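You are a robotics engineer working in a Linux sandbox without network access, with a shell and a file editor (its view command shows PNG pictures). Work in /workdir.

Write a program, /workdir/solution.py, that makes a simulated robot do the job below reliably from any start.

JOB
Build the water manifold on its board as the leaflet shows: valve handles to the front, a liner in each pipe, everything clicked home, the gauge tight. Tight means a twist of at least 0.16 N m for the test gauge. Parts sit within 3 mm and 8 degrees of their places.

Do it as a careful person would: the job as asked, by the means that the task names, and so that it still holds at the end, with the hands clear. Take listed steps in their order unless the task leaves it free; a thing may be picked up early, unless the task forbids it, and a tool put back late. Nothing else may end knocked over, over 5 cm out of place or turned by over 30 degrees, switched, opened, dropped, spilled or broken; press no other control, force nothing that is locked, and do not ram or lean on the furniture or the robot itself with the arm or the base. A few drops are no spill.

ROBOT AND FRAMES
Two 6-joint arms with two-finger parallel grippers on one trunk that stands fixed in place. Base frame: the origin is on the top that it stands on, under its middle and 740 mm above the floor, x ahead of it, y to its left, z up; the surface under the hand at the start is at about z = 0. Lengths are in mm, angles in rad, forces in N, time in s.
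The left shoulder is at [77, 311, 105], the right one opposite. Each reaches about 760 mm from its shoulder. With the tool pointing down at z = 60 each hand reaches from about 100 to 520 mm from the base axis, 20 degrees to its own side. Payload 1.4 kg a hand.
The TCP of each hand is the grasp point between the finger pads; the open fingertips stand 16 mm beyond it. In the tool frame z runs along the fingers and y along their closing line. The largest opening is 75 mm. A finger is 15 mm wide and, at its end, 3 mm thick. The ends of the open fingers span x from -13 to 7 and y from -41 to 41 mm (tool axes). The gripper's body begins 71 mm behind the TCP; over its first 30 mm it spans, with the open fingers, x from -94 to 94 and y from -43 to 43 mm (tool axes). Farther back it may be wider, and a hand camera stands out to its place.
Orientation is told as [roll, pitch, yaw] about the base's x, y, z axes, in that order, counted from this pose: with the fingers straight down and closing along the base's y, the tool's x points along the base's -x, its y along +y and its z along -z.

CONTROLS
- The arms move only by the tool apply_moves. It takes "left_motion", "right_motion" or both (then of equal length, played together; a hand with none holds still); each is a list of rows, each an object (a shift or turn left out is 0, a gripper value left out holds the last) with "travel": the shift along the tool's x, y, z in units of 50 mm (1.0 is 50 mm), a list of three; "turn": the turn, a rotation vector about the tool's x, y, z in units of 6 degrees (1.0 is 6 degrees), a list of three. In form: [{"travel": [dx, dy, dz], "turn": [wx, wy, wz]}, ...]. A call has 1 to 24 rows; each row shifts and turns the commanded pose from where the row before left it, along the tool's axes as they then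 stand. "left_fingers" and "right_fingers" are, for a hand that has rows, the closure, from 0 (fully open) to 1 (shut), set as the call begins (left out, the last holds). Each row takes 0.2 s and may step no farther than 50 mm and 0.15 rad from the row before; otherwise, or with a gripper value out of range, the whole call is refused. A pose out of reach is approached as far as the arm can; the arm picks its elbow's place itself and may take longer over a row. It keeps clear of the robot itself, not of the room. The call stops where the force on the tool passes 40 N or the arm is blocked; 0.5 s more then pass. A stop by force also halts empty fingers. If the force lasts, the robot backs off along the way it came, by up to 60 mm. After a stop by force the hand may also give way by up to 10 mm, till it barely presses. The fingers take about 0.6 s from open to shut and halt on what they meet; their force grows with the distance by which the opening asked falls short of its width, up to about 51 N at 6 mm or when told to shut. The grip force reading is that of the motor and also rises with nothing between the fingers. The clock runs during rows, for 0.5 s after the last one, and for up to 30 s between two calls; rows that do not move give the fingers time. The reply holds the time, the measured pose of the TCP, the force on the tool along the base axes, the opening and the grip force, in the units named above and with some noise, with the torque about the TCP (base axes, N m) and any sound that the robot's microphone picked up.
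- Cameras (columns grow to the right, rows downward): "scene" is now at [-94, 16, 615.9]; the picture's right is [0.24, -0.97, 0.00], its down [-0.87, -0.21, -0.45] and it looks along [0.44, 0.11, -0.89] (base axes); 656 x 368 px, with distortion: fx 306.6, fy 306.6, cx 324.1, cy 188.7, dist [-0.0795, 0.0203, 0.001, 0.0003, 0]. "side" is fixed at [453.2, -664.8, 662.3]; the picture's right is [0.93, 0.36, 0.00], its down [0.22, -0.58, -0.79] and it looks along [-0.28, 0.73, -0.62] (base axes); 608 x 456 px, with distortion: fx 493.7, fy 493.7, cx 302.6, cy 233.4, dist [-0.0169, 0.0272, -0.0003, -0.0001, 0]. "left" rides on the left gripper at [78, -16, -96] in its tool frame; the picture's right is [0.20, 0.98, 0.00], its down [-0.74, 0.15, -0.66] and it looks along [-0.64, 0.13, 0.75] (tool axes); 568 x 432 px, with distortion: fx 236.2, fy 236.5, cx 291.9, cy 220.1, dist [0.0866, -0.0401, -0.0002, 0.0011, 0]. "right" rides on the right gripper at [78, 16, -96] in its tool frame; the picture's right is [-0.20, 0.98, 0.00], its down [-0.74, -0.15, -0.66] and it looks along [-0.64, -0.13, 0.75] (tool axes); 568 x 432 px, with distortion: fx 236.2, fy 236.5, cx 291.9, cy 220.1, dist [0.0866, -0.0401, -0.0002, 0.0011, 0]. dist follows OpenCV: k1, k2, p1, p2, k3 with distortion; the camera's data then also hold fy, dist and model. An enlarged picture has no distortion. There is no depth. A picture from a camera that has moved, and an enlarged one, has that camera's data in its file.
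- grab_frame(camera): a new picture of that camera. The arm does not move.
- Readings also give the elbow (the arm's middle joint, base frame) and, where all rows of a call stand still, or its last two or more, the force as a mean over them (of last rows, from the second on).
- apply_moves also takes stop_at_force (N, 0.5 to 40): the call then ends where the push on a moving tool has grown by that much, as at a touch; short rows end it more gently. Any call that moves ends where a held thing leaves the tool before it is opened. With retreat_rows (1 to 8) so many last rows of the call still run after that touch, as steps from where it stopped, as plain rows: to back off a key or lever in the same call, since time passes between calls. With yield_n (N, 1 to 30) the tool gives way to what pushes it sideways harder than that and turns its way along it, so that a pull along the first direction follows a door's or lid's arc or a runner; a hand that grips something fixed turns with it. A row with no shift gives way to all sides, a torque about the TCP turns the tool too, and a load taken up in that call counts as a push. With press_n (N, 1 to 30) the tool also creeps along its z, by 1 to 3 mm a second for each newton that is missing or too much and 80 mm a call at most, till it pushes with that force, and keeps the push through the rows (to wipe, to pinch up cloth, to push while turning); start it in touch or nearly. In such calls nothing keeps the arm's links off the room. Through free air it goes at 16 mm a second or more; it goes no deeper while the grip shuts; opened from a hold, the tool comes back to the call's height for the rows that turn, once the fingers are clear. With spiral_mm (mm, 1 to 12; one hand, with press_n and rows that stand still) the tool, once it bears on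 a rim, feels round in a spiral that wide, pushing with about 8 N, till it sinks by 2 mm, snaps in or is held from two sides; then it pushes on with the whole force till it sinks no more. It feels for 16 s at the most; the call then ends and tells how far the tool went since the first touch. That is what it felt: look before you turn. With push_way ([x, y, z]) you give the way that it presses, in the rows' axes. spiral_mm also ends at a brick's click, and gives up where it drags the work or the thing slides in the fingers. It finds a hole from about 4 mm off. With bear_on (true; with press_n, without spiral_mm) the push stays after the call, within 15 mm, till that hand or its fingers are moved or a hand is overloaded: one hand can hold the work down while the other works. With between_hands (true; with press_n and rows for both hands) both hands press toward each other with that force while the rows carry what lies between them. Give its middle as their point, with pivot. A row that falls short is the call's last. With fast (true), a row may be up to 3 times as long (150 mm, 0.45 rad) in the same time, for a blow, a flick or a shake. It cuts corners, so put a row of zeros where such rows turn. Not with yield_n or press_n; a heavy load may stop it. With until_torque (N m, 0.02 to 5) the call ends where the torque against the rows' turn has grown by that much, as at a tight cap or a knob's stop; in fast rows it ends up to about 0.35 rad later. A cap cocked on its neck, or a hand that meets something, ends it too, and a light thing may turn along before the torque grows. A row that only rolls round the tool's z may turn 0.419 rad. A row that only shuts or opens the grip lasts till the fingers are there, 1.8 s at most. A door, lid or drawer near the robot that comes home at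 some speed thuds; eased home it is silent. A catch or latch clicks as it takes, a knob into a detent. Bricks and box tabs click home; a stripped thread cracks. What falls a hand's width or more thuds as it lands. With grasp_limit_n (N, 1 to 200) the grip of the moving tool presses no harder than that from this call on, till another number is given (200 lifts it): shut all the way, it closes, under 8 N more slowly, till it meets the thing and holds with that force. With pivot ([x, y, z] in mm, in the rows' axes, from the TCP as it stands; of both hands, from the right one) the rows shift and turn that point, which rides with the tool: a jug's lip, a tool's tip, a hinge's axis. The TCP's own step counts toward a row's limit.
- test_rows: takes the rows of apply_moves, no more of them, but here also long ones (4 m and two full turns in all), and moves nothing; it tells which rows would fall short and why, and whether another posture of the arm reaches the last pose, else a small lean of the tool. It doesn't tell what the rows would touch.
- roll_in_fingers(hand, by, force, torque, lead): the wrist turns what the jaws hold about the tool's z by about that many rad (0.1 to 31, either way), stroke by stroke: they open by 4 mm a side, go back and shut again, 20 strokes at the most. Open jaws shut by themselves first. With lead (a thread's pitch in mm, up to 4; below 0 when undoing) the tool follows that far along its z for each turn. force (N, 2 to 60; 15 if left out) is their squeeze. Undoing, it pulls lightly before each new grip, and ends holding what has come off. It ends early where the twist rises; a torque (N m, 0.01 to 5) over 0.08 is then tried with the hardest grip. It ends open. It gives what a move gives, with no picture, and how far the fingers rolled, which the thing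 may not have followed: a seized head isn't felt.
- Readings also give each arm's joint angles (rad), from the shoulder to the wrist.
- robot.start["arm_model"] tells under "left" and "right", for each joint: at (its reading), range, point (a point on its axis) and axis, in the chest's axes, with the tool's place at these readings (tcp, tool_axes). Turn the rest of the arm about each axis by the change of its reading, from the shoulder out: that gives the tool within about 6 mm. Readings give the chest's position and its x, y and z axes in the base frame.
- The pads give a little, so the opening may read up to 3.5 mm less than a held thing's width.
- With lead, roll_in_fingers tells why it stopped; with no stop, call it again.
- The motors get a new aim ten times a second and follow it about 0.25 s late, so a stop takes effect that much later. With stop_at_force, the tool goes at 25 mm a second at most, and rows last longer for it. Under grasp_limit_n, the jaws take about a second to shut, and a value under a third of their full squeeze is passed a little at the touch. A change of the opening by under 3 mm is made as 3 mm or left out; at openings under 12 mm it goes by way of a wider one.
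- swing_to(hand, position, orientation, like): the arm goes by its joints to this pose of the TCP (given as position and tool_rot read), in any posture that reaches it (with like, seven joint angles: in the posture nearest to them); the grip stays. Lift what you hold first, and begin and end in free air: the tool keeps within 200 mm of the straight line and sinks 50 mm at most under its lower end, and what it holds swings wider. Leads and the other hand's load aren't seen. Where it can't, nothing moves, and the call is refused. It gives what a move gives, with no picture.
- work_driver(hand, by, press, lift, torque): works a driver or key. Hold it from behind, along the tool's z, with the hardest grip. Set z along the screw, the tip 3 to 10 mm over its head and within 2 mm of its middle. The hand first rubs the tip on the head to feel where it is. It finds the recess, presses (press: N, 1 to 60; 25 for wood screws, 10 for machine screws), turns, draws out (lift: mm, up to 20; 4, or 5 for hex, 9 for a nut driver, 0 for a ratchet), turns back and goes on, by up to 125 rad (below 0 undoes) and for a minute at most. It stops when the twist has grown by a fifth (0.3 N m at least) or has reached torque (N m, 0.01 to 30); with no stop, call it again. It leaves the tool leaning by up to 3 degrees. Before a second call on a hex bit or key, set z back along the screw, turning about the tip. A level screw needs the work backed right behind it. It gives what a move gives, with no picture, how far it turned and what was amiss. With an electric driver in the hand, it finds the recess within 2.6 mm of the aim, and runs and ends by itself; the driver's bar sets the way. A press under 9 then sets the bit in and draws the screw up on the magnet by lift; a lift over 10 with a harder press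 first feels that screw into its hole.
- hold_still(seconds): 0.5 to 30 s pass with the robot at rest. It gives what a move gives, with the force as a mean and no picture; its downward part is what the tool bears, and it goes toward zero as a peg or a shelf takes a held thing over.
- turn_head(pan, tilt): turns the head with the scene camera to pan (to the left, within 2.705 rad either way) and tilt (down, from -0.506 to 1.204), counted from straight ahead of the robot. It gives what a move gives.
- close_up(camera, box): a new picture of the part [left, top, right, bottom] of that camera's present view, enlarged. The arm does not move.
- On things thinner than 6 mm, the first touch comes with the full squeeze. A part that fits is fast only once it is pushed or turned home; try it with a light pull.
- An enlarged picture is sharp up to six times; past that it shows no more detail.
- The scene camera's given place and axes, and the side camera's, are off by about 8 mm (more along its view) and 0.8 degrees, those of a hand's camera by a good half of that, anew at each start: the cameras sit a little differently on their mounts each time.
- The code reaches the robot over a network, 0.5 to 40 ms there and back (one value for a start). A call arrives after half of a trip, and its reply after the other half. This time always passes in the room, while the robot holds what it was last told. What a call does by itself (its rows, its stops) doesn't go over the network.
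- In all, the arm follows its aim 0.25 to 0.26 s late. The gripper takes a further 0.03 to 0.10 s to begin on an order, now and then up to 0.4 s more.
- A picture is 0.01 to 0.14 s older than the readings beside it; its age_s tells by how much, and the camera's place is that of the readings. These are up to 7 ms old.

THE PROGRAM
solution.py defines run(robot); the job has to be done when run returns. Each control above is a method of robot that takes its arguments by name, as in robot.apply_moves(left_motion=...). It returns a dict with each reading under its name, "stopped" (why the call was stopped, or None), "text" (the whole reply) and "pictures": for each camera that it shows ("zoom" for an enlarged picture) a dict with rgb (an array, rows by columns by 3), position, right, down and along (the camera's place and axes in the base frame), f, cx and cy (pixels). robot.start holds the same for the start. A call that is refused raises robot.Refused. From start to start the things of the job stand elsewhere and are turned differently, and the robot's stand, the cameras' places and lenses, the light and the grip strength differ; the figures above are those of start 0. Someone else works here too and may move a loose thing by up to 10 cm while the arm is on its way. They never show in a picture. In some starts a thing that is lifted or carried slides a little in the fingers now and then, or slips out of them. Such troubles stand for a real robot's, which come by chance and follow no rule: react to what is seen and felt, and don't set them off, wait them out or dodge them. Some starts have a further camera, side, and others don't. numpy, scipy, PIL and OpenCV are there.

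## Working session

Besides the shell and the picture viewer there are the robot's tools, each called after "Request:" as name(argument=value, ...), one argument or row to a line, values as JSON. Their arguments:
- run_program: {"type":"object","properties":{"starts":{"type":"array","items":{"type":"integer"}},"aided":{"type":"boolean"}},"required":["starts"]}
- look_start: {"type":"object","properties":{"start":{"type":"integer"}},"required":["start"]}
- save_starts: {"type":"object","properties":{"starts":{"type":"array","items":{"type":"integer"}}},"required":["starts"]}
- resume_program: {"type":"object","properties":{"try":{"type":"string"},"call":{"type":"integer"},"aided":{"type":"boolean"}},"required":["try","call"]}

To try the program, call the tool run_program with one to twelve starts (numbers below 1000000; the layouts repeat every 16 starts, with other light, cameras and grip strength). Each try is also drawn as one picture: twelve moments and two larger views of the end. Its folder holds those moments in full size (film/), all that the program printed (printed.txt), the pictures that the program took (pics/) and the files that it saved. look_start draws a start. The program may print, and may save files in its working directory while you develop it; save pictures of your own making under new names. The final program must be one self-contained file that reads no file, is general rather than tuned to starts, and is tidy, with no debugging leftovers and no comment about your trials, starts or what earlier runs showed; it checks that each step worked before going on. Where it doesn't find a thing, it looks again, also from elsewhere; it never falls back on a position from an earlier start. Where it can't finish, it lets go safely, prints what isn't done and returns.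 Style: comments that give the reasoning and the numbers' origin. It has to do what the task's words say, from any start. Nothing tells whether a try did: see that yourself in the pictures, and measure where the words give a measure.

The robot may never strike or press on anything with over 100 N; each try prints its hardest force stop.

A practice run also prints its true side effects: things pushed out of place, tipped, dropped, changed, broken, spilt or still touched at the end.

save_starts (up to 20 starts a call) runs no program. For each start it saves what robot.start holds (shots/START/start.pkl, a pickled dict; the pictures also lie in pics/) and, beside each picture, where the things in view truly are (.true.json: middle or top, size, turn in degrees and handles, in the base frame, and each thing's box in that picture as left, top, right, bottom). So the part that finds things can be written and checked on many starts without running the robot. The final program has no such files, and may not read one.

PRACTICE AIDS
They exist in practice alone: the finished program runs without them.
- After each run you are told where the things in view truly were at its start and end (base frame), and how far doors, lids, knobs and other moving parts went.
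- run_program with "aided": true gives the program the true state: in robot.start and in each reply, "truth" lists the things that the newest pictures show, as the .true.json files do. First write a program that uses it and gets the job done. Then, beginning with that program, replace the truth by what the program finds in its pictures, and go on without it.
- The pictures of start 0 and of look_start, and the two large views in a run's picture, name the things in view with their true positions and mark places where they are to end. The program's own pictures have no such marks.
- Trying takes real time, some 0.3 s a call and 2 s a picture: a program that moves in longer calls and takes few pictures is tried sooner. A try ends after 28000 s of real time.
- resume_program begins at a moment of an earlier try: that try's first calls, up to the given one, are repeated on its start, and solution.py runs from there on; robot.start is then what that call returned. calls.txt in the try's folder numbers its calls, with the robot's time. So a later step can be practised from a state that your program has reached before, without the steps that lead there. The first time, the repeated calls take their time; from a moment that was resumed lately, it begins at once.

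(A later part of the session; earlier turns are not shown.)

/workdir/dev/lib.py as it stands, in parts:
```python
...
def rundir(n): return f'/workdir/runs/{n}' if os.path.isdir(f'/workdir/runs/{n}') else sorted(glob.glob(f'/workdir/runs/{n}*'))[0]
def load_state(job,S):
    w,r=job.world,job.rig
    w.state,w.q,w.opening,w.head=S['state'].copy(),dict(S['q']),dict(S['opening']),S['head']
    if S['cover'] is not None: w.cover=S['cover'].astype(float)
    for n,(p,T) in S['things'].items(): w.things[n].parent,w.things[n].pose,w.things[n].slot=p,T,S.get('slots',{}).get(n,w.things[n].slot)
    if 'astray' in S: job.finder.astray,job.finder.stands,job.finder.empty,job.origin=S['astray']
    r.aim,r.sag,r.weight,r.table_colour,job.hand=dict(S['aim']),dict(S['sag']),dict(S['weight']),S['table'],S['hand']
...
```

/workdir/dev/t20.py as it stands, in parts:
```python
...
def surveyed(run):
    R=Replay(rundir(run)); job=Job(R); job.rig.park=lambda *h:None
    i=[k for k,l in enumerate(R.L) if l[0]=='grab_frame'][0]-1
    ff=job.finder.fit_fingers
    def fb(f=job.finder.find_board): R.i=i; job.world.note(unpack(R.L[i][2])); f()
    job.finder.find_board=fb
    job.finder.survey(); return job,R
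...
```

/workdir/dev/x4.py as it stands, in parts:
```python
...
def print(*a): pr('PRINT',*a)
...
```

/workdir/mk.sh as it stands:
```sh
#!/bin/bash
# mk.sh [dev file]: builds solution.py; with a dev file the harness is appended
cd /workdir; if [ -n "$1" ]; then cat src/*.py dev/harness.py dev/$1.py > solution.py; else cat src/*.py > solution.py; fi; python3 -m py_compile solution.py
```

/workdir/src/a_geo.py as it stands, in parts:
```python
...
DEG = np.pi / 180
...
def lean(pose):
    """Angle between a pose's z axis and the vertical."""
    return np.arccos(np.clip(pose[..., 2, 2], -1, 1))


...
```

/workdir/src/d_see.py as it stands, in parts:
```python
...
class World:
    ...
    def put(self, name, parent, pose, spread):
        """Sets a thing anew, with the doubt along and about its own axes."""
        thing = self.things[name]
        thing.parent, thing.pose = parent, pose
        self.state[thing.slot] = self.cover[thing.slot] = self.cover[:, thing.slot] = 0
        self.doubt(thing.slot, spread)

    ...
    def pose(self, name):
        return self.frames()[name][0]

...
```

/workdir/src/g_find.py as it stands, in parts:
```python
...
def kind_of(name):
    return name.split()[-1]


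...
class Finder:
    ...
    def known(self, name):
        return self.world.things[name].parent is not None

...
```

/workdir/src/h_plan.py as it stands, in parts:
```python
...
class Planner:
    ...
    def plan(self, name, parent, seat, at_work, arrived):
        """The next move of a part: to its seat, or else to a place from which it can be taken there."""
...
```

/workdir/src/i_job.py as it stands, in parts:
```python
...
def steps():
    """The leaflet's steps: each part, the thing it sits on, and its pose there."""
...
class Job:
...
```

```bash
cd /workdir && cat dev/harness.py dev/x4.py dev/t21.py dev/ed.py; ls runs | tail -30
```

```text
# ==== DEV HARNESS ====
import pickle, time, traceback, os
np.set_printoptions(precision=2, suppress=True, linewidth=170)
_OUT = open('out.txt', 'w'); _T0 = time.time(); _TAP = None; _JOB = None; RESUME = None; VERB = 1
import builtins
def pr(*a): builtins.print('%3d %4.0f' % (_TAP.n, _TAP.t), *a, file=_OUT, flush=True)
_USUAL = ('hardest press', 'left joints allow', 'right joints allow', 't:', 'left_', 'right_', 'chest', 'head pan')
class Tap:
    def __init__(s, robot):
        global _TAP; _TAP = s
        s.r, s.start, s.Refused = robot, robot.start, robot.Refused; s.n = s.n0 = 0; s.t = 0; s.truth = {}; s.keep('start', {}, robot.start)
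    def keep(s, name, k, r):
        r = dict(r); s.t = r.get('t', s.t)
        for t in r.get('truth') or []: s.truth.setdefault(t['name'], {})[s.n] = s.truth.get(t['name'], {}).get(s.n, []) + [t]
        if r.get('pictures'):
            r['pictures'] = {c: dict(p, rgb=cv2.imencode('.png', p['rgb'])[1]) for c, p in r['pictures'].items() if c != 'side'}
        with open('log.pkl', 'ab') as f: pickle.dump((name, k, r), f)
    def __getattr__(s, name):
        if name.startswith('__'): raise AttributeError(name)
        def f(**k):
            r = getattr(s.r, name)(**k); s.n += 1; s.keep(name, k, r)
            odd = [l for l in r['text'].split('\n') if l and not l.startswith(_USUAL)]
            if odd and name not in ('grab_frame', 'close_up'): pr('>>', name, ' | '.join(odd)[:500])
            return r
        return f
_TRUE = {'bar': 'brass manifold bar', 'clamp': 'saddle clamp', 'gauge': 'test gauge', 'liner': 'pipe liner'}
def true_of(name):
    k = kind_of(name); c = name.split()[0]
    if name == 'gauge2':
        n = max(_TAP.truth['test gauge']); t = _TAP.truth['test gauge'][n][0]; return 'true@%d %s yaw %s tilt %s z %s' % (n, t['centre'], t['yaw'], t['tilt'], t['foot_top_z'])
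    key = _TRUE.get(k) or {'valve': c + ' ball valve', 'pipe': c + ' pipe length'}.get(k)
    if key not in _TAP.truth or not _JOB.finder.known(name): return ''
    n = max(_TAP.truth[key]); mid = carry(_JOB.world.pose(name), _JOB.world.things[name].shape.middle()[None])[0]
    t = min(_TAP.truth[key][n], key=lambda t: length(mid - t['centre']))
    return 'true@%d %s yaw %s tilt %s z %s est %s' % (n, t['centre'], t['yaw'], t['tilt'], t['foot_top_z'], mid.round(1))
def dump_state(job):
    w, r = job.world, job.rig
    return dict(state=w.state.copy(), cover=w.cover.copy(), things={n: (t.parent, t.pose) for n, t in w.things.items()}, slots={n: t.slot for n, t in w.things.items()}, q=dict(w.q), opening=dict(w.opening), head=w.head,
                aim=dict(r.aim), sag={h: v.copy() for h, v in r.sag.items()}, weight=dict(r.weight), table=r.table_colour, lenses={c:dict(vars(l)) for c,l in r.lenses.items()}, hand=job.hand, n=_TAP.n, i=_TAP.n - _TAP.n0)
def load_state(job, S):
    w, r = job.world, job.rig
    w.state, w.cover, w.q, w.opening, w.head = S['state'].copy(), S['cover'].copy(), dict(S['q']), dict(S['opening']), S['head']
    for n, (p, T) in S['things'].items(): w.things[n].parent, w.things[n].pose, w.things[n].slot = p, T, S['slots'][n]
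    if 'astray' in S: job.finder.astray, job.finder.stands, job.finder.empty, job.origin = S['astray']
    r.aim, r.sag, r.weight, r.table_colour, job.hand = dict(S['aim']), dict(S['sag']), dict(S['weight']), S['table'], S['hand']
    for c,p in pickle.load(open('/workdir/shots/0/start.pkl','rb'))['pictures'].items():
        r.lenses[c]=Lens(p)
        if c in S.get('lenses',{}): vars(r.lenses[c]).update(S['lenses'][c])
    if S.get('move'): m=list(S['move']); job.move=Move(*(m if len(m)==7 else m[:3]+[GRIPS[kind_of(S['name'])].width]+m[3:]))
    job.done=list(S.get('done_list',())); job.fast=set(S.get('fast',())); r.stopped=set(S.get('stopped',()))
def checkpoint(tag, **more):
    pickle.dump(dict(dump_state(_JOB), move=_JOB.move and tuple(_JOB.move), fast=set(_JOB.fast), done_list=list(_JOB.done), stopped=set(_JOB.rig.stopped), astray=(_JOB.finder.astray,_JOB.finder.stands,_JOB.finder.empty,_JOB.origin), **more), open('state_%03d.pkl' % _TAP.n, 'wb')); pr('== checkpoint', tag)
def start_job(robot):
    global _JOB
    tap = Tap(robot)
    if RESUME: tap.start = dict(robot.start, pictures={})
    _JOB = Job(tap); S = None
    if RESUME: S = pickle.load(open(RESUME, 'rb')); load_state(_JOB, S); tap.n = tap.n0 = S['n']
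    return _JOB, S
_vinit = View.__init__
def _vi(s, camera, picture, table):
    _vinit(s, camera, picture, table); s.raw = picture['rgb']; s.n = _TAP.n; s.over = None
    if _JOB.hand:
        with open('views.pkl', 'ab') as f: pickle.dump(('before', s.n, camera, small(dump_state(_JOB))), f)
def small(S): return dict(S, cover=S['cover'].astype(np.float32))
View.__init__ = _vi
_fit = World.fit
def _f(s, view, names):
    m = _fit(s, view, names); m.view = view
    if view.camera != 'scene' or VERB > 1 or _JOB.hand:
        pr('   fit', view.camera, 'strain %.1f' % m.strain, '; '.join('%s %d/%d/%d' % (n, 100 * m.shown[n], 100 * m.edges[n], 100 * m.colour[n]) for n in names if m.shown[n] > .05))
    return m
World.fit = _f
_acc = World.accept
def _a(s, m):
    _acc(s, m); v = m.view; sc = 1.6
    if v.over is None: v.over = cv2.resize(np.ascontiguousarray(v.raw[:, :, ::-1]), None, fx=sc, fy=sc, interpolation=cv2.INTER_CUBIC)
    for p, h in zip(m.samples.pixels, m.hit): cv2.circle(v.over, tuple(int(a) for a in ((p + .5) * sc - .5) * 16), 13, (0, 255, 0) if h else (255, 0, 255), -1, cv2.LINE_AA, 4)
    cv2.imwrite('fit_%03d.jpg' % v.n, v.over)
    if _JOB.hand:
        with open('views.pkl', 'ab') as f: pickle.dump(('after', v.n, v.camera, dict(dump_state(_JOB), cover=None, names=[n for n in m.edges if m.sound(n)])), f)
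World.accept = _a
_steer = Rig.steer
def _s(s, hand, pose, *a, **k):
    r = _steer(s, hand, pose, *a, **k); T = s.world.pose(hand)
    if VERB: pr('   steer', hand[0], pose[:3, 3].round(0), 'miss', (T[:3, 3] - pose[:3, 3]).round(1), (as_six(T @ inverse(pose))[3:] * 1e3).round(0), 'sag', (s.sag[hand] * 1e3).round(0), 'F', s.reply[hand + '_force'], a[1:] or '', k or '')
    return r
Rig.steer = _s
_plan = Planner.plan
def _p(s, name, *a):
    m = _plan(s, name, *a); pr('plan', name, m.hand, '%.2f' % m.cost, 'pitch', round(180 - lean(m.grasp) / DEG), m.parent, true_of(name)); return m
Planner.plan = _p
def off(name):
    o=_JOB.offset(name); return 'off %s'%((o*[1,1,1,1e3,1e3,1e3]).round(1))
def wrapm(cls,m,after):
    f=getattr(cls,m)
    def g(s,*a,**k):
        r=f(s,*a,**k); after(r,*a); return r
    setattr(cls,m,g)
def print(*a): pr('PRINT',*a)
def hold(name):
    return 'hold %s'%((as_six(_JOB.move.grasp@_JOB.held(name))*[1,1,1,1/DEG,1/DEG,1/DEG]).round(1))
wrapm(Job,'take',lambda r,name,*a:(pr('picked',name,'width',_JOB.world.opening[_JOB.hand],hold(name)),checkpoint(name+' picked',name=name)))
wrapm(Job,'sight',lambda r,name,*c:pr('sight',off(name),hold(name),true_of(name)))
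wrapm(Finder,'cross_check',lambda r,name:pr('cross',off(name),true_of(name),true_of(_JOB.move.parent)))
wrapm(Job,'lower',lambda r,name:pr('lowered',off(name)))
wrapm(Planner,'aim',lambda r,name,m,t:(r is None or r.share<1 or not np.allclose(r.seat,m.seat)) and pr('aim',r and (r.parent,r.share,round(heading(inverse(m.seat)@r.seat)/DEG))))
wrapm(Job,'is_home',lambda r,name:pr('HOME' if r else 'NOT HOME',name,off(name) if _JOB.finder.known(name) else '',true_of(name)))
wrapm(Job,'fit',lambda r,name,*a:checkpoint(name+' done',name=name,done=1))
wrapm(Job,'back_off',lambda r,name:checkpoint(name+' backed off',name=name))
wrapm(Finder,'survey',lambda r:checkpoint('survey'))
_play=Rig.play; _PRESS=[0]
def _pl(s,hand,*a,**k):
    r=_play(s,hand,*a,**k)
    if _PRESS[0]: pr('  push',s.reply[hand+'_force'],s.reply[hand+'_wrist_torque'],(s.world.pose(hand)[:3,3]-_PRESS[0][0][:3,3]).round(1))
    return r
Rig.play=_pl; _press=Rig.press
def _pr(s,hand,pose,n):
    _PRESS[0]=(pose,) if PUSHLOG else 0
    try: r=_press(s,hand,pose,n)
    finally: _PRESS[0]=0
    pr('pressed',s.snaps-n); return r
Rig.press=_pr
_tinit=Trouble.__init__
VERB=0; LAST=20; PUSHLOG=1; HOOK=None
wrapm(Job,'push_home',lambda r,name:pr('pushed home',name))
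wrapm(Finder,'look_again',lambda r,name:pr('looked again',name,_JOB.finder.known(name) and (_JOB.world.things[name].parent,as_six(_JOB.world.pose(name)).round(2),true_of(name))))
_run=run; _steps=steps; _Job=Job
def run(robot):
    global Job, steps
    job,S=start_job(robot); todo=list(_steps())[:LAST]
    if S:
        job.finder.survey=lambda:None
        if 'name' in S:
            k=[t[0] for t in todo].index(S['name'])+('done' in S or 'move' not in S); job.done=[t[0] for t in todo[:k]]; todo=todo[k:]
    steps=lambda:todo; Job=lambda robot:job
    try:
        if HOOK: HOOK(job)
        _run(robot)
    except Exception: pr(traceback.format_exc())
    pr('END cpu %.0f'%time.process_time())
exec(open('/workdir/dev/lib.py').read())
TRUE={'bar':'brass manifold bar','clamp':'saddle clamp','gauge':'test gauge','liner':'pipe liner'}
def key(n): k=kind_of(n); c=n.split()[0]; return TRUE.get(k) or {'valve':c+' ball valve','pipe':c+' pipe length'}.get(k)
run,n=sys.argv[1],int(sys.argv[2]); job,S,L=job_at(run,n); w,F=job.world,job.finder
S0=pickle.load(open(rundir(run)+'/surveyed.pkl','rb'))
for nm,(p,T) in S0['things'].items():
    if p in RACKS: F.stands[nm].append((p,T))
tiles=[View('scene',unpack(L[i][2])['pictures']['zoom'],job.rig.table_colour['scene']) for i in range(n-5,n+1)]
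whole=View('scene',unpack(L[n-6][2])['pictures']['scene'],job.rig.table_colour['scene'])
tr=[x for i in range(n-6,n+1) for x in L[i][2].get('truth') or []]
last={}
acc=w.accept
def a(m): acc(m); last['m']=m
w.accept=a
fit=w.fit
def f(v,names): m=fit(v,names); m.view=v; return m
w.fit=f
ims=[]
for name,_,_ in steps():
    if F.known(name) and not (len(sys.argv)>3 and name in sys.argv[3:]): continue
    if len(sys.argv)>3 and name not in sys.argv[3:]: continue
    t=time.time(); ok=F.search_fallen(name,[whole] if name=='bar' else tiles,F.table_area(),1.2); o=''
    if ok:
        m=last['m']; T=w.pose(name); mid=carry(T,w.things[name].shape.middle()[None])[0]
        o='%s %s tilt %.0f merit %.2f (%d/%d/%d)'%(w.things[name].parent,mid.round(),lean(T)/DEG,m.merit(name),100*m.shown[name],100*m.edges[name],100*m.colour[name])
        ts=[x for x in tr if x['name']==key(name)]
        if ts: x=min(ts,key=lambda x:length(mid-x['centre'])); o+=' err %s true tilt %s'%((mid-x['centre']).round(),x['tilt'])
        im=crop(draw(m.view,m.view.raw,m.samples,m.hit,2.5),m.samples.pixels.mean(0),55,2.5); cv2.putText(im,name,(3,14),0,.5,(0,255,255),1); ims.append(im)
    print(name,'%.0fs'%(time.time()-t),o,flush=True)
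mont(ims,7,f'/workdir/view/f_{run}.png',250)
def sub(f,a,b,n=1):
    f='/workdir/'+f; s=open(f).read(); assert s.count(a)>=1,(f,a); open(f,'w').write(s.replace(a,b) if n==0 else s.replace(a,b,n))
def between(f,a,b,new):
    f='/workdir/'+f; s=open(f).read(); i=s.index(a); j=s.index(b,i) if b else len(s); open(f,'w').write(s[:i]+new+s[j:])
014_start0
015_start0
016_start0
017_start0
018_start0
019_start0
020_start0
021_start0
022_start0
023_start0
024_start0
025_start0
026_start1
026_start6
027_start0
028_start0
029_start0
030_start0
031_start1
031_start14
032_start3
032_start4
032_start5
032_start6
033_start18
033_start19
033_start23
033_start24
033_start25
033_start26
```

```bash
cd /workdir && cat dev/t19.py dev/t20.py dev/lib.py; ls runs/*/surveyed.pkl; df -h /workdir | tail -1; du -sh runs
```

```text
exec(open('/workdir/dev/lib.py').read())
from collections import defaultdict
st=defaultdict(list)
for run in sys.argv[1:]:
    d=rundir(run); L=load_log(d)
    class R: start=dict(unpack(L[0][2]),pictures={}); Refused=KeyError
    job=Job(R); V=load_all(d+'/views.pkl'); before={v[1]:v for v in V if v[0]=='before'}; last={v[1]:v for v in V if v[0]=='after'}
    for n,v in last.items():
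        if n not in before or v[2]=='scene': continue
        S=v[3]; load_state(job,S); r=unpack(L[S['i']][2]); p=r['pictures'].get('zoom') or r['pictures'][v[2]]
        view=View(v[2],p,job.rig.table_colour[v[2]])
        names=[x for x in job.finder.in_sight(view)]+[x for x,t in job.world.things.items() if t.slot and t.parent==v[2]]
        m=job.world.fit(view,names) if 0 else None
        if not names: continue
        s=Samples(job.world,view,names,job.world.state)
        hsv=cv2.cvtColor(view.rgb,cv2.COLOR_RGB2HSV); hsv[...,0][hsv[...,0]>300]-=360
        px=np.rint(s.spots).astype(int); h=hsv[px[:,1],px[:,0]]
        for i,x in enumerate(names):
            for c in set(s.colours[s.spot_owner==i]):
                k=(s.spot_owner==i)&(s.colours==c)
                if k.sum()>=6: st[list(COLOURS)[c],kind_of(x),run[-6:].strip('star_')].append(np.median(h[k],0))
keys=sorted({k[:2] for k in st})
for k in keys:
    line='%-7s %-6s'%k
    for r in sorted({q[2] for q in st}):
        a=np.array(st.get((*k,r),[]))
        if len(a)>2:
            lo,hi=np.percentile(a,[12,88],axis=0); line+=' |%s h%.0f,%.0f s%.0f,%.0f v%.1f,%.1f'%(r,lo[0],hi[0],100*lo[1],100*hi[1],lo[2],hi[2])
    print(line)
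exec(open('/workdir/dev/lib.py').read())
import resource
def surveyed(run):
    R=Replay(rundir(run)); job=Job(R); job.rig.park=lambda *h:None
    i=[k for k,l in enumerate(R.L) if l[0]=='grab_frame'][0]-1
    ff=job.finder.fit_fingers
    def fb(f=job.finder.find_board): R.i=i; job.world.note(unpack(R.L[i][2])); f()
    job.finder.find_board=fb
    job.finder.survey(); return job,R
if __name__=='__main__':
  for run in sys.argv[1:]:
    t=time.time(); job,R=surveyed(run); w=job.world
    tr=[x for l in R.L[:14] for x in l[2].get('truth') or []]
    err={n:min(length(carry(w.pose(n),T.shape.middle()[None])[0]-x['centre']) for x in tr) for n,T in w.things.items() if T.slot and T.parent and kind_of(n) in GRIPS and kind_of(n)!='cap'}
    print(run,'%.0fs'%(time.time()-t),resource.getrusage(0).ru_maxrss>>10,'missing',[n for n,T in w.things.items() if not T.parent],'err %.0f..%.0f'%(min(err.values()),max(err.values())),flush=True)
    pickle.dump(dict(state=w.state,cover=w.cover,things={n:(T.parent,T.pose) for n,T in w.things.items()},slots={n:T.slot for n,T in w.things.items()},q=w.q,opening=w.opening,head=w.head,aim=job.rig.aim,sag=job.rig.sag,weight=job.rig.weight,table=job.rig.table_colour,hand=None),open(rundir(run)+'/surveyed.pkl','wb'))
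import glob,pickle,json,time,sys,os
for _f in sorted(glob.glob('/workdir/src/*.py')): exec(compile(open(_f).read(),_f,'exec'))
np.set_printoptions(precision=3,suppress=True,linewidth=170)
def draw(view,rgb,samples,hit=None,sc=1.6,extra=None):
    m=cv2.resize(np.ascontiguousarray(rgb[:,:,::-1]),None,fx=sc,fy=sc,interpolation=cv2.INTER_CUBIC)
    def dot(p,c,r=14):
        if abs(p).max()<5000: cv2.circle(m,tuple(int(a) for a in ((p+.5)*sc-.5)*16),r,c,-1,cv2.LINE_AA,4)
    if samples is not None:
        for i,p in enumerate(samples.pixels): dot(p,(0,255,0) if hit is None or hit[i] else (255,0,255))
    if extra is not None:
        for p in extra: dot(p,(255,255,0))
    return m
def head_pose(pic):
    A=np.array([pic['right'],pic['down'],pic['along']],float); u,_,v=np.linalg.svd(A); T=shift(*pic['position']); T[:3,:3]=(u@v).T; return T
def truth(s):
    T={}
    for f in sorted(glob.glob(f'/workdir/shots/{s}/pics/*.true.json')):
        for t in json.load(open(f))['things']: T[(t['name'],tuple(t['centre']))]=t
    return list(T.values())
def mont(ims,cols,name,w=None):
    w=w or ims[0].shape[1]; ims=[cv2.resize(m,(w,int(w*m.shape[0]/m.shape[1])),interpolation=cv2.INTER_AREA) for m in ims]; rows=[]
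    for i in range(0,len(ims),cols):
        r=ims[i:i+cols]; H=max(m.shape[0] for m in r)
        rows.append(np.hstack([np.pad(m,((0,H-m.shape[0]),(0,0),(0,0))) for m in r]+[np.zeros((H,w,3),np.uint8)]*(cols-len(r))))
    cv2.imwrite(name,np.vstack(rows))
def load_log(d):
    L=[]
    with open(os.path.join(d,'log.pkl'),'rb') as f:
        while True:
            try: L.append(pickle.load(f))
            except EOFError: return L
def unpack(r):
    r=dict(r)
    if r.get('pictures'): r['pictures']={c:dict(p,rgb=cv2.imdecode(p['rgb'],1)) for c,p in r['pictures'].items()}
    return r
class Replay:
    Refused=Exception
    def __init__(s,d): s.L=load_log(d); s.start=unpack(s.L[0][2]); s.i=0
    def __getattr__(s,name):
        def f(**k):
            j=s.i+1
            while j<len(s.L) and s.L[j][0]!=name and name!='apply_moves': j+=1
            if j<len(s.L) and s.L[j][0]==name: s.i=j
            return unpack(s.L[s.i][2])
        return f
_V=View
class View(_V):
    def __init__(s,c,p,t): _V.__init__(s,c,p,t); s.table=t; s.raw=p['rgb']
def rundir(n): return f'/workdir/runs/{n}' if os.path.isdir(f'/workdir/runs/{n}') else sorted(glob.glob(f'/workdir/runs/{n}*'))[0]
def load_state(job,S):
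    w,r=job.world,job.rig
    w.state,w.q,w.opening,w.head=S['state'].copy(),dict(S['q']),dict(S['opening']),S['head']
    if S['cover'] is not None: w.cover=S['cover'].astype(float)
    for n,(p,T) in S['things'].items(): w.things[n].parent,w.things[n].pose,w.things[n].slot=p,T,S.get('slots',{}).get(n,w.things[n].slot)
    if 'astray' in S: job.finder.astray,job.finder.stands,job.finder.empty,job.origin=S['astray']
    r.aim,r.sag,r.weight,r.table_colour,job.hand=dict(S['aim']),dict(S['sag']),dict(S['weight']),S['table'],S['hand']
def load_all(f):
    L=[]
    with open(f,'rb') as f:
        while True:
            try: L.append(pickle.load(f))
            except EOFError: return L
def job_at(run,n):
    d=rundir(run); L=load_log(d)
    class R: start=dict(unpack(L[0][2]),pictures={}); Refused=KeyError
    job=Job(R); S=pickle.load(open(f'{d}/state_{n:03d}.pkl','rb')); load_state(job,S); return job,S,L
def table(c):
    for p,row in zip(PITCHES,c):
        if np.isfinite(row).any(): print('%4d'%p,' '.join('%3.1f'%min(v,9.9) if np.isfinite(v) else ' . ' for v in row))
def view_at(run,n,first=0,tag='before'):
    d=rundir(run); L=load_log(d)
    class R: start=dict(unpack(L[0][2]),pictures={}); Refused=KeyError
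    job=Job(R); V=[v for v in load_all(d+'/views.pkl') if v[1]==n and v[0]=='before'][0]; S=V[3]; load_state(job,S)
    r=unpack(L[S['i']][2]); p=r['pictures'].get('zoom') or r['pictures'][V[2]]
    return job,View(V[2],p,job.rig.table_colour[V[2]])
def crop(m,c,half,sc=1.6):
    c=(np.array(c)*sc).astype(int); h=int(half*sc); return cv2.getRectSubPix(m,(2*h,2*h),tuple(float(a) for a in c))
_LOGS={}
def pic(run,n):
    if run not in _LOGS: _LOGS[run]=load_log(rundir(run))
    p=unpack(_LOGS[run][n][2])['pictures']; return (p.get('zoom') or list(p.values())[0])
def bgr(p): return np.ascontiguousarray(p['rgb'][:,:,::-1])
runs/026_start6/surveyed.pkl
runs/031_start1/surveyed.pkl
runs/031_start14/surveyed.pkl
runs/032_start3/surveyed.pkl
runs/032_start4/surveyed.pkl
runs/032_start5/surveyed.pkl
runs/032_start6/surveyed.pkl
runs/033_start18/surveyed.pkl
runs/033_start19/surveyed.pkl
runs/033_start23/surveyed.pkl
runs/033_start24/surveyed.pkl
runs/033_start25/surveyed.pkl
runs/033_start26/surveyed.pkl
/dev/vda        252G  2.8G   79G   4% /
1.2G	runs
```

```bash
cd /workdir && cat > dev/t22.py <<'E'
exec(open('/workdir/dev/lib.py').read())
def load(run):
    d=rundir(run); S=pickle.load(open(d+'/surveyed.pkl','rb'))
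    class R: start=dict(pickle.load(open('/workdir/shots/0/start.pkl','rb')),pictures={}); Refused=KeyError
    job=Job(R); load_state(job,S); return job
if __name__=='__main__':
  for run in sys.argv[1:]:
    job=load(run); w=job.world; t=time.time(); out=[]; hand=None
    for name,parent,seat in steps():
        if not job.finder.known(name): out.append(name+' UNKNOWN'); w.put(name,parent,seat,np.zeros(6)); continue
        s=''
        for k in range(4):
            try: m=job.planner.plan(name,parent,seat,hand,False)
            except Trouble as e: s+=' FAIL'; break
            hand=m.hand
            if m.seat is None: s+=' LOOK'; break
            s+='%s%.1f/%d'%(m.hand[0],m.cost,round(180-lean(m.grasp)/DEG))
            w.put(name,m.parent,m.seat,np.zeros(6))
            if m.parent==parent: break
            s+='>'
        w.put(name,parent,seat,np.zeros(6)); out.append(kind_of(name)[:2]+':'+s)
    print(run,'y%.0f'%w.pose('board')[1,3],'%.0fs'%(time.time()-t),' '.join(out),flush=True)
E
export OMP_NUM_THREADS=1
(timeout 550 python3 dev/t22.py 026_start6 031_start1 031_start14 032_start3 032_start4 032_start5 > /tmp/a.txt 2>&1 &) ; timeout 550 python3 dev/t22.py 033_start18 033_start19 033_start23 033_start24 033_start25 033_start26; sleep 5; cat /tmp/a.txt
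```

```text
033_start18 y192 5s ba:l1.8/0 cl:l2.1/0 cl:l1.1/0 ga:l0.8/0 va:l0.3/0 va:l0.8/0 va:l0.7/0 va:l0.9/0 pi:l1.9/30 pi:r3.9/40 pi:r1.6/30 pi:r1.1/20 li:l2.5/20 li:l1.6/20 li:l1.9/20 li:l2.5/30 ca:l3.6/40 ca:l1.6/15 ca:l2.3/25 ca:l1.6/15
033_start19 y147 5s ba:l1.8/0 cl:l1.1/0 cl:l1.2/0 ga:l0.5/0 va:l0.4/0 va:l0.5/0 va:l0.7/0 va:l0.7/5 pi:l3.2/40 pi:r3.3/35 pi:r1.1/25 pi:r0.8/20 li:l2.5/20 li:l1.8/20 li:l2.6/30 li:r2.6/20 ca:l2.9/25 ca:l1.5/15 ca:l5.2/40 ca:l1.6/20
033_start23 y144 5s ba:l1.7/0 cl:l1.1/0 cl:l1.1/0 ga:l0.6/0 va:l0.4/0 va:l0.6/0 va:l0.5/0 va:l0.7/5 pi:l3.3/40 pi:r3.2/35 pi:r1.1/25 pi:r0.8/20 li:l2.5/20 li:l2.1/25 li:l2.6/30 li:r2.6/20 ca:l3.7/30 ca:l1.6/15 ca:l2.9/35 ca:l1.6/20
033_start24 y140 6s ba:l1.7/0 cl:l1.2/5 cl:l2.1/15 ga:l0.6/0 va:l0.4/0 va:l0.5/0 va:l0.5/0 va:l1.1/0 pi:l3.3/40 pi:r2.8/30 pi:r1.1/25 pi:r0.8/20 li:l2.4/20 li:l2.3/25 li:l2.7/30 li:r2.6/20 ca:l2.4/15 ca:l2.7/25 ca:l2.6/30 ca:l1.6/20
033_start25 y-51 7s ba:r1.7/0 cl:l1.8/0 cl:l6.3/5>r1.8/0 ga:l1.1/0 va:l0.6/5 va:l1.2/10 va:l1.4/20 va:r6.2/40 pi:r1.2/15 pi:r0.9/15 pi:r0.6/15 pi:r0.5/15 li:r1.7/20 li:r1.6/20 li:r1.6/20 li:r1.6/20 red cap UNKNOWN ca:r1.7/15 ca:r1.4/15 ca:l5.0/40
033_start26 y147 6s ba:l1.8/0 cl:l1.1/0 cl:l1.5/5 ga:l0.5/0 va:l0.5/0 va:l0.6/0 va:l0.5/0 va:l0.8/0 pi:l3.2/40 pi:r3.3/35 pi:r1.1/25 pi:r0.8/20 li:l2.5/20 li:l1.7/20 li:l2.6/30 li:r2.6/20 ca:r5.3/45 ca:l2.2/20 ca:l1.2/15 ca:l2.0/20
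026_start6 y131 5s ba:l1.8/0 cl:l1.1/0 cl:l2.4/15 ga:l0.5/0 va:l0.4/0 va:l0.7/0 va:l0.6/5 va:l0.8/5 pi:l3.3/40 pi:r2.9/30 pi:r1.0/20 pi:r0.8/20 li:l2.4/20 li:l2.1/25 li:r2.8/25 li:r1.7/20 ca:l2.7/20 ca:l1.2/15 ca:l3.6/35 ca:l1.6/20
031_start1 y146 5s ba:l1.8/0 cl:l1.4/5 cl:l1.1/0 ga:l0.5/0 va:l0.5/0 va:l0.6/0 va:l0.6/0 va:l0.7/5 pi:l3.3/40 pi:r3.3/35 pi:r1.1/25 pi:r0.8/20 li:l2.5/20 li:l1.8/20 li:l2.6/30 li:r2.6/20 ca:l5.1/45 ca:l2.0/20 ca:l2.8/30 ca:l1.6/20
031_start14 y-155 7s ba:r1.7/0 cl:l1.8/0 cl:l6.2/0>r1.8/0 ga:l1.4/0 va:r1.3/0 va:r4.8/50 va:r1.0/5 va:r0.8/10 pi:r1.0/15 pi:r0.8/15 pi:r0.6/15 pi:r0.7/15 li:r1.6/20 li:r1.7/20 li:r1.7/20 li:r1.9/20 ca:r1.8/15 blue cap UNKNOWN ca:r1.5/15 ca:r1.9/20
032_start3 y140 6s ba:l1.8/0 cl:l1.0/0 cl:l1.2/0 ga:l0.5/0 va:l0.4/0 va:l0.4/0 va:l0.7/0 va:l0.6/5 pi:l3.2/40 pi:r2.8/30 pi:r1.1/20 pi:r0.8/20 li:l2.5/20 li:l2.1/25 li:l2.6/30 li:r2.5/20 ca:l3.1/25 ca:l1.5/15 ca:l5.6/45 ca:l1.6/20
032_start4 y150 5s ba:l1.7/0 cl:l1.0/0 cl:l1.1/0 ga:l0.5/0 va:l0.5/0 va:l0.7/0 va:l0.7/0 va:l0.9/0 pi:l2.8/35 pi:r3.3/35 pi:r1.1/25 pi:r0.8/20 li:l2.5/20 li:l1.8/20 li:l2.5/30 li:r2.6/20 ca:l3.0/20 ca:l1.5/15 ca:l1.7/20 ca:l1.7/20
032_start5 y136 6s ba:l1.8/0 cl:l1.2/5 cl:l1.2/0 ga:l0.6/0 va:l0.4/0 va:l0.5/0 va:l1.1/0 va:l0.8/5 pi:l3.4/40 pi:r2.8/30 pi:r1.1/25 pi:r0.8/20 li:l2.4/20 li:l2.1/25 li:r2.9/25 li:r1.8/20 ca:l2.3/15 ca:l2.1/20 ca:l1.9/20 ca:l1.7/20
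```

```bash
cd /workdir && ./mk.sh x4 && cp -r src src_ctx9
```

```text
(no output)
```

Request:
run_program(
  starts=[1,14,9,2],
  aided=true,
)

```text
start 1: the program ran to its end; ended at 1004 s after 774 calls; force stops 0; side effects: none; picture: runs/034_start1/film.png
truly, at the start (base frame, mm): brass manifold bar middle [374.0, 98.0, 26.0], turned -106.0 degrees; pipe liner middle [285.0, -127.0, 18.0], turned -90.0 degrees; pipe liner middle [286.0, -169.0, 18.0], turned -85.0 degrees; pipe liner middle [285.0, -211.0, 18.0], turned -90.0 degrees; pipe liner middle [285.0, -254.0, 18.0], turned -80.0 degrees; saddle clamp middle [400.0, 493.0, 9.0], turned -60.0 degrees; saddle clamp middle [385.0, 385.0, 9.0], turned -62.0 degrees; test gauge middle [390.0, 565.0, 31.0], turned -90.0 degrees; red ball valve middle [293.0, 539.0, 33.0], turned -118.0 degrees; blue ball valve middle [210.0, 585.0, 33.0], turned -87.0 degrees; white ball valve middle [254.0, 422.0, 33.0], turned -113.0 degrees; orange ball valve middle [183.0, 507.0, 33.0], turned -75.0 degrees; red pipe length middle [360.0, -169.0, 48.0], turned -90.0 degrees; blue pipe length middle [360.0, -253.0, 48.0], turned -90.0 degrees; white pipe length middle [360.0, -127.0, 48.0], turned -90.0 degrees; orange pipe length middle [360.0, -211.0, 48.0], turned -90.0 degrees
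truly, at the end (base frame, mm): brass manifold bar middle [255.0, 145.0, 56.0], turned -90.0 degrees; pipe liner middle [255.0, 197.0, 182.0], turned -71.0 degrees; pipe liner middle [255.0, 142.0, 182.0], turned -29.0 degrees; pipe liner middle [255.0, 85.0, 182.0], turned -44.0 degrees; pipe liner middle [255.0, 29.0, 182.0], turned -41.0 degrees; saddle clamp middle [255.0, 308.0, 65.0], turned -90.0 degrees; saddle clamp middle [255.0, -18.0, 65.0], turned -90.0 degrees; test gauge middle [255.0, 257.0, 81.0], turned 176.0 degrees; red ball valve middle [249.0, 197.0, 94.0], turned -89.0 degrees; blue ball valve middle [249.0, 141.0, 94.0], turned -88.0 degrees; white ball valve middle [249.0, 85.0, 94.0], turned -89.0 degrees; orange ball valve middle [249.0, 29.0, 94.0], turned -88.0 degrees; red pipe length middle [255.0, 197.0, 148.0], turned -58.0 degrees; blue pipe length middle [255.0, 141.0, 148.0], turned -44.0 degrees; white pipe length middle [255.0, 85.0, 148.0], turned -60.0 degrees; orange pipe length middle [255.0, 29.0, 148.0], turned -44.0 degrees

start 14: the program ran to its end; ended at 612 s after 412 calls; force stops 0; side effects: none; picture: runs/034_start14/film.png
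truly, at the start (base frame, mm): brass manifold bar middle [377.0, -140.0, 26.0], turned -91.0 degrees; pipe liner middle [285.0, -427.0, 18.0], turned -90.0 degrees; pipe liner middle [285.0, -469.0, 18.0], turned -90.0 degrees; pipe liner middle [284.0, -511.0, 18.0], turned -89.0 degrees; pipe liner middle [285.0, -553.0, 18.0], turned -90.0 degrees; saddle clamp middle [271.0, 228.0, 9.0], turned -109.0 degrees; saddle clamp middle [286.0, 165.0, 9.0], turned -81.0 degrees; test gauge middle [390.0, 265.0, 31.0], turned -90.0 degrees; red ball valve middle [168.0, 90.0, 33.0], turned -72.0 degrees; blue ball valve middle [235.0, 295.0, 33.0], turned -68.0 degrees; white ball valve middle [168.0, 16.0, 33.0], turned -100.0 degrees; orange ball valve middle [294.0, 66.0, 33.0], turned -97.0 degrees; red pipe length middle [360.0, -469.0, 48.0], turned -90.0 degrees; blue pipe length middle [360.0, -553.0, 48.0], turned -90.0 degrees; white pipe length middle [360.0, -427.0, 48.0], turned -90.0 degrees; orange pipe length middle [360.0, -511.0, 48.0], turned -90.0 degrees
truly, at the end (base frame, mm): brass manifold bar middle [255.0, -155.0, 56.0], turned -90.0 degrees; pipe liner middle [285.0, -427.0, 18.0], turned -90.0 degrees; pipe liner middle [285.0, -469.0, 18.0], turned -90.0 degrees; pipe liner middle [284.0, -511.0, 18.0], turned -89.0 degrees; pipe liner middle [285.0, -553.0, 18.0], turned -90.0 degrees; saddle clamp middle [255.0, 8.0, 65.0], turned -90.0 degrees; saddle clamp middle [360.0, -7.0, 9.0], turned -121.0 degrees; test gauge middle [390.0, 265.0, 31.0], turned -90.0 degrees; red ball valve middle [168.0, 90.0, 33.0], turned -72.0 degrees; blue ball valve middle [235.0, 295.0, 33.0], turned -68.0 degrees; white ball valve middle [168.0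, 16.0, 33.0], turned -100.0 degrees; orange ball valve middle [294.0, 66.0, 33.0], turned -97.0 degrees; red pipe length middle [360.0, -469.0, 48.0], turned -90.0 degrees; blue pipe length middle [360.0, -553.0, 48.0], turned -90.0 degrees; white pipe length middle [360.0, -427.0, 48.0], turned -90.0 degrees; orange pipe length middle [360.0, -511.0, 48.0], turned -90.0 degrees

start 9: the program ran to its end; ended at 596 s after 407 calls; force stops 0; side effects: none; picture: runs/034_start9/film.png
truly, at the start (base frame, mm): brass manifold bar middle [350.0, -65.0, 26.0], turned -97.0 degrees; pipe liner middle [285.0, -327.0, 18.0], turned -90.0 degrees; pipe liner middle [285.0, -369.0, 18.0], turned -90.0 degrees; pipe liner middle [285.0, -411.0, 18.0], turned -90.0 degrees; pipe liner middle [285.0, -453.0, 18.0], turned -90.0 degrees; saddle clamp middle [278.0, 261.0, 9.0], turned -107.0 degrees; saddle clamp middle [371.0, 218.0, 9.0], turned -89.0 degrees; test gauge middle [390.0, 365.0, 31.0], turned -90.0 degrees; red ball valve middle [281.0, 346.0, 33.0], turned -106.0 degrees; blue ball valve middle [210.0, 360.0, 33.0], turned -50.0 degrees; white ball valve middle [327.0, 159.0, 33.0], turned -87.0 degrees; orange ball valve middle [166.0, 263.0, 33.0], turned -62.0 degrees; red pipe length middle [360.0, -369.0, 48.0], turned -90.0 degrees; blue pipe length middle [360.0, -453.0, 48.0], turned -90.0 degrees; white pipe length middle [360.0, -327.0, 48.0], turned -90.0 degrees; orange pipe length middle [360.0, -411.0, 48.0], turned -90.0 degrees
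truly, at the end (base frame, mm): brass manifold bar middle [255.0, -55.0, 56.0], turned -90.0 degrees; pipe liner middle [285.0, -327.0, 18.0], turned -90.0 degrees; pipe liner middle [285.0, -369.0, 18.0], turned -90.0 degrees; pipe liner middle [285.0, -411.0, 18.0], turned -90.0 degrees; pipe liner middle [285.0, -453.0, 18.0], turned -90.0 degrees; saddle clamp middle [255.0, 108.0, 65.0], turned -90.0 degrees; saddle clamp middle [145.0, 97.0, 9.0], turned -90.0 degrees; test gauge middle [390.0, 365.0, 31.0], turned -90.0 degrees; red ball valve middle [281.0, 346.0, 33.0], turned -106.0 degrees; blue ball valve middle [210.0, 360.0, 33.0], turned -50.0 degrees; white ball valve middle [327.0, 159.0, 33.0], turned -87.0 degrees; orange ball valve middle [166.0, 263.0, 33.0], turned -62.0 degrees; red pipe length middle [360.0, -369.0, 48.0], turned -90.0 degrees; blue pipe length middle [360.0, -453.0, 48.0], turned -90.0 degrees; white pipe length middle [360.0, -327.0, 48.0], turned -90.0 degrees; orange pipe length middle [360.0, -411.0, 48.0], turned -90.0 degrees

start 2: the program ran to its end; ended at 851 s after 682 calls; force stops 1, the hardest at 40 N; side effects: none; picture: runs/034_start2/film.png
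truly, at the start (base frame, mm): brass manifold bar middle [354.0, 253.0, 26.0], turned -79.0 degrees; pipe liner middle [285.0, -77.0, 18.0], turned -90.0 degrees; pipe liner middle [285.0, -119.0, 18.0], turned -90.0 degrees; pipe liner middle [285.0, -161.0, 18.0], turned -90.0 degrees; pipe liner middle [285.0, -203.0, 18.0], turned -90.0 degrees; saddle clamp middle [266.0, 497.0, 9.0], turned -100.0 degrees; saddle clamp middle [372.0, 489.0, 9.0], turned -55.0 degrees; test gauge middle [390.0, 615.0, 31.0], turned -90.0 degrees; red ball valve middle [301.0, 551.0, 33.0], turned -70.0 degrees; blue ball valve middle [151.0, 536.0, 33.0], turned -126.0 degrees; white ball valve middle [192.0, 432.0, 33.0], turned -115.0 degrees; orange ball valve middle [121.0, 447.0, 33.0], turned -128.0 degrees; red pipe length middle [360.0, -119.0, 48.0], turned -90.0 degrees; blue pipe length middle [360.0, -203.0, 48.0], turned -90.0 degrees; white pipe length middle [360.0, -77.0, 48.0], turned -90.0 degrees; orange pipe length middle [360.0, -161.0, 48.0], turned -90.0 degrees
truly, at the end (base frame, mm): brass manifold bar middle [255.0, 195.0, 56.0], turned -90.0 degrees; pipe liner middle [255.0, 247.0, 182.0], turned -45.0 degrees; pipe liner middle [254.0, 192.0, 182.0], turned -58.0 degrees; pipe liner middle [255.0, 135.0, 182.0], turned -75.0 degrees; pipe liner middle [255.0, 79.0, 182.0], turned -74.0 degrees; saddle clamp middle [255.0, 358.0, 65.0], turned -90.0 degrees; saddle clamp middle [255.0, 32.0, 65.0], turned -90.0 degrees; test gauge middle [255.0, 307.0, 81.0], turned 120.0 degrees; red ball valve middle [249.0, 248.0, 94.0], turned -92.0 degrees; blue ball valve middle [249.0, 191.0, 94.0], turned -89.0 degrees; white ball valve middle [249.0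, 135.0, 94.0], turned -89.0 degrees; orange ball valve middle [249.0, 79.0, 94.0], turned -89.0 degrees; red pipe length middle [255.0, 247.0, 148.0], turned -46.0 degrees; blue pipe length middle [255.0, 191.0, 148.0], turned -44.0 degrees; white pipe length middle [255.0, 135.0, 148.0], turned -89.0 degrees; orange pipe length middle [255.0, 79.0, 148.0], turned -89.0 degrees
```

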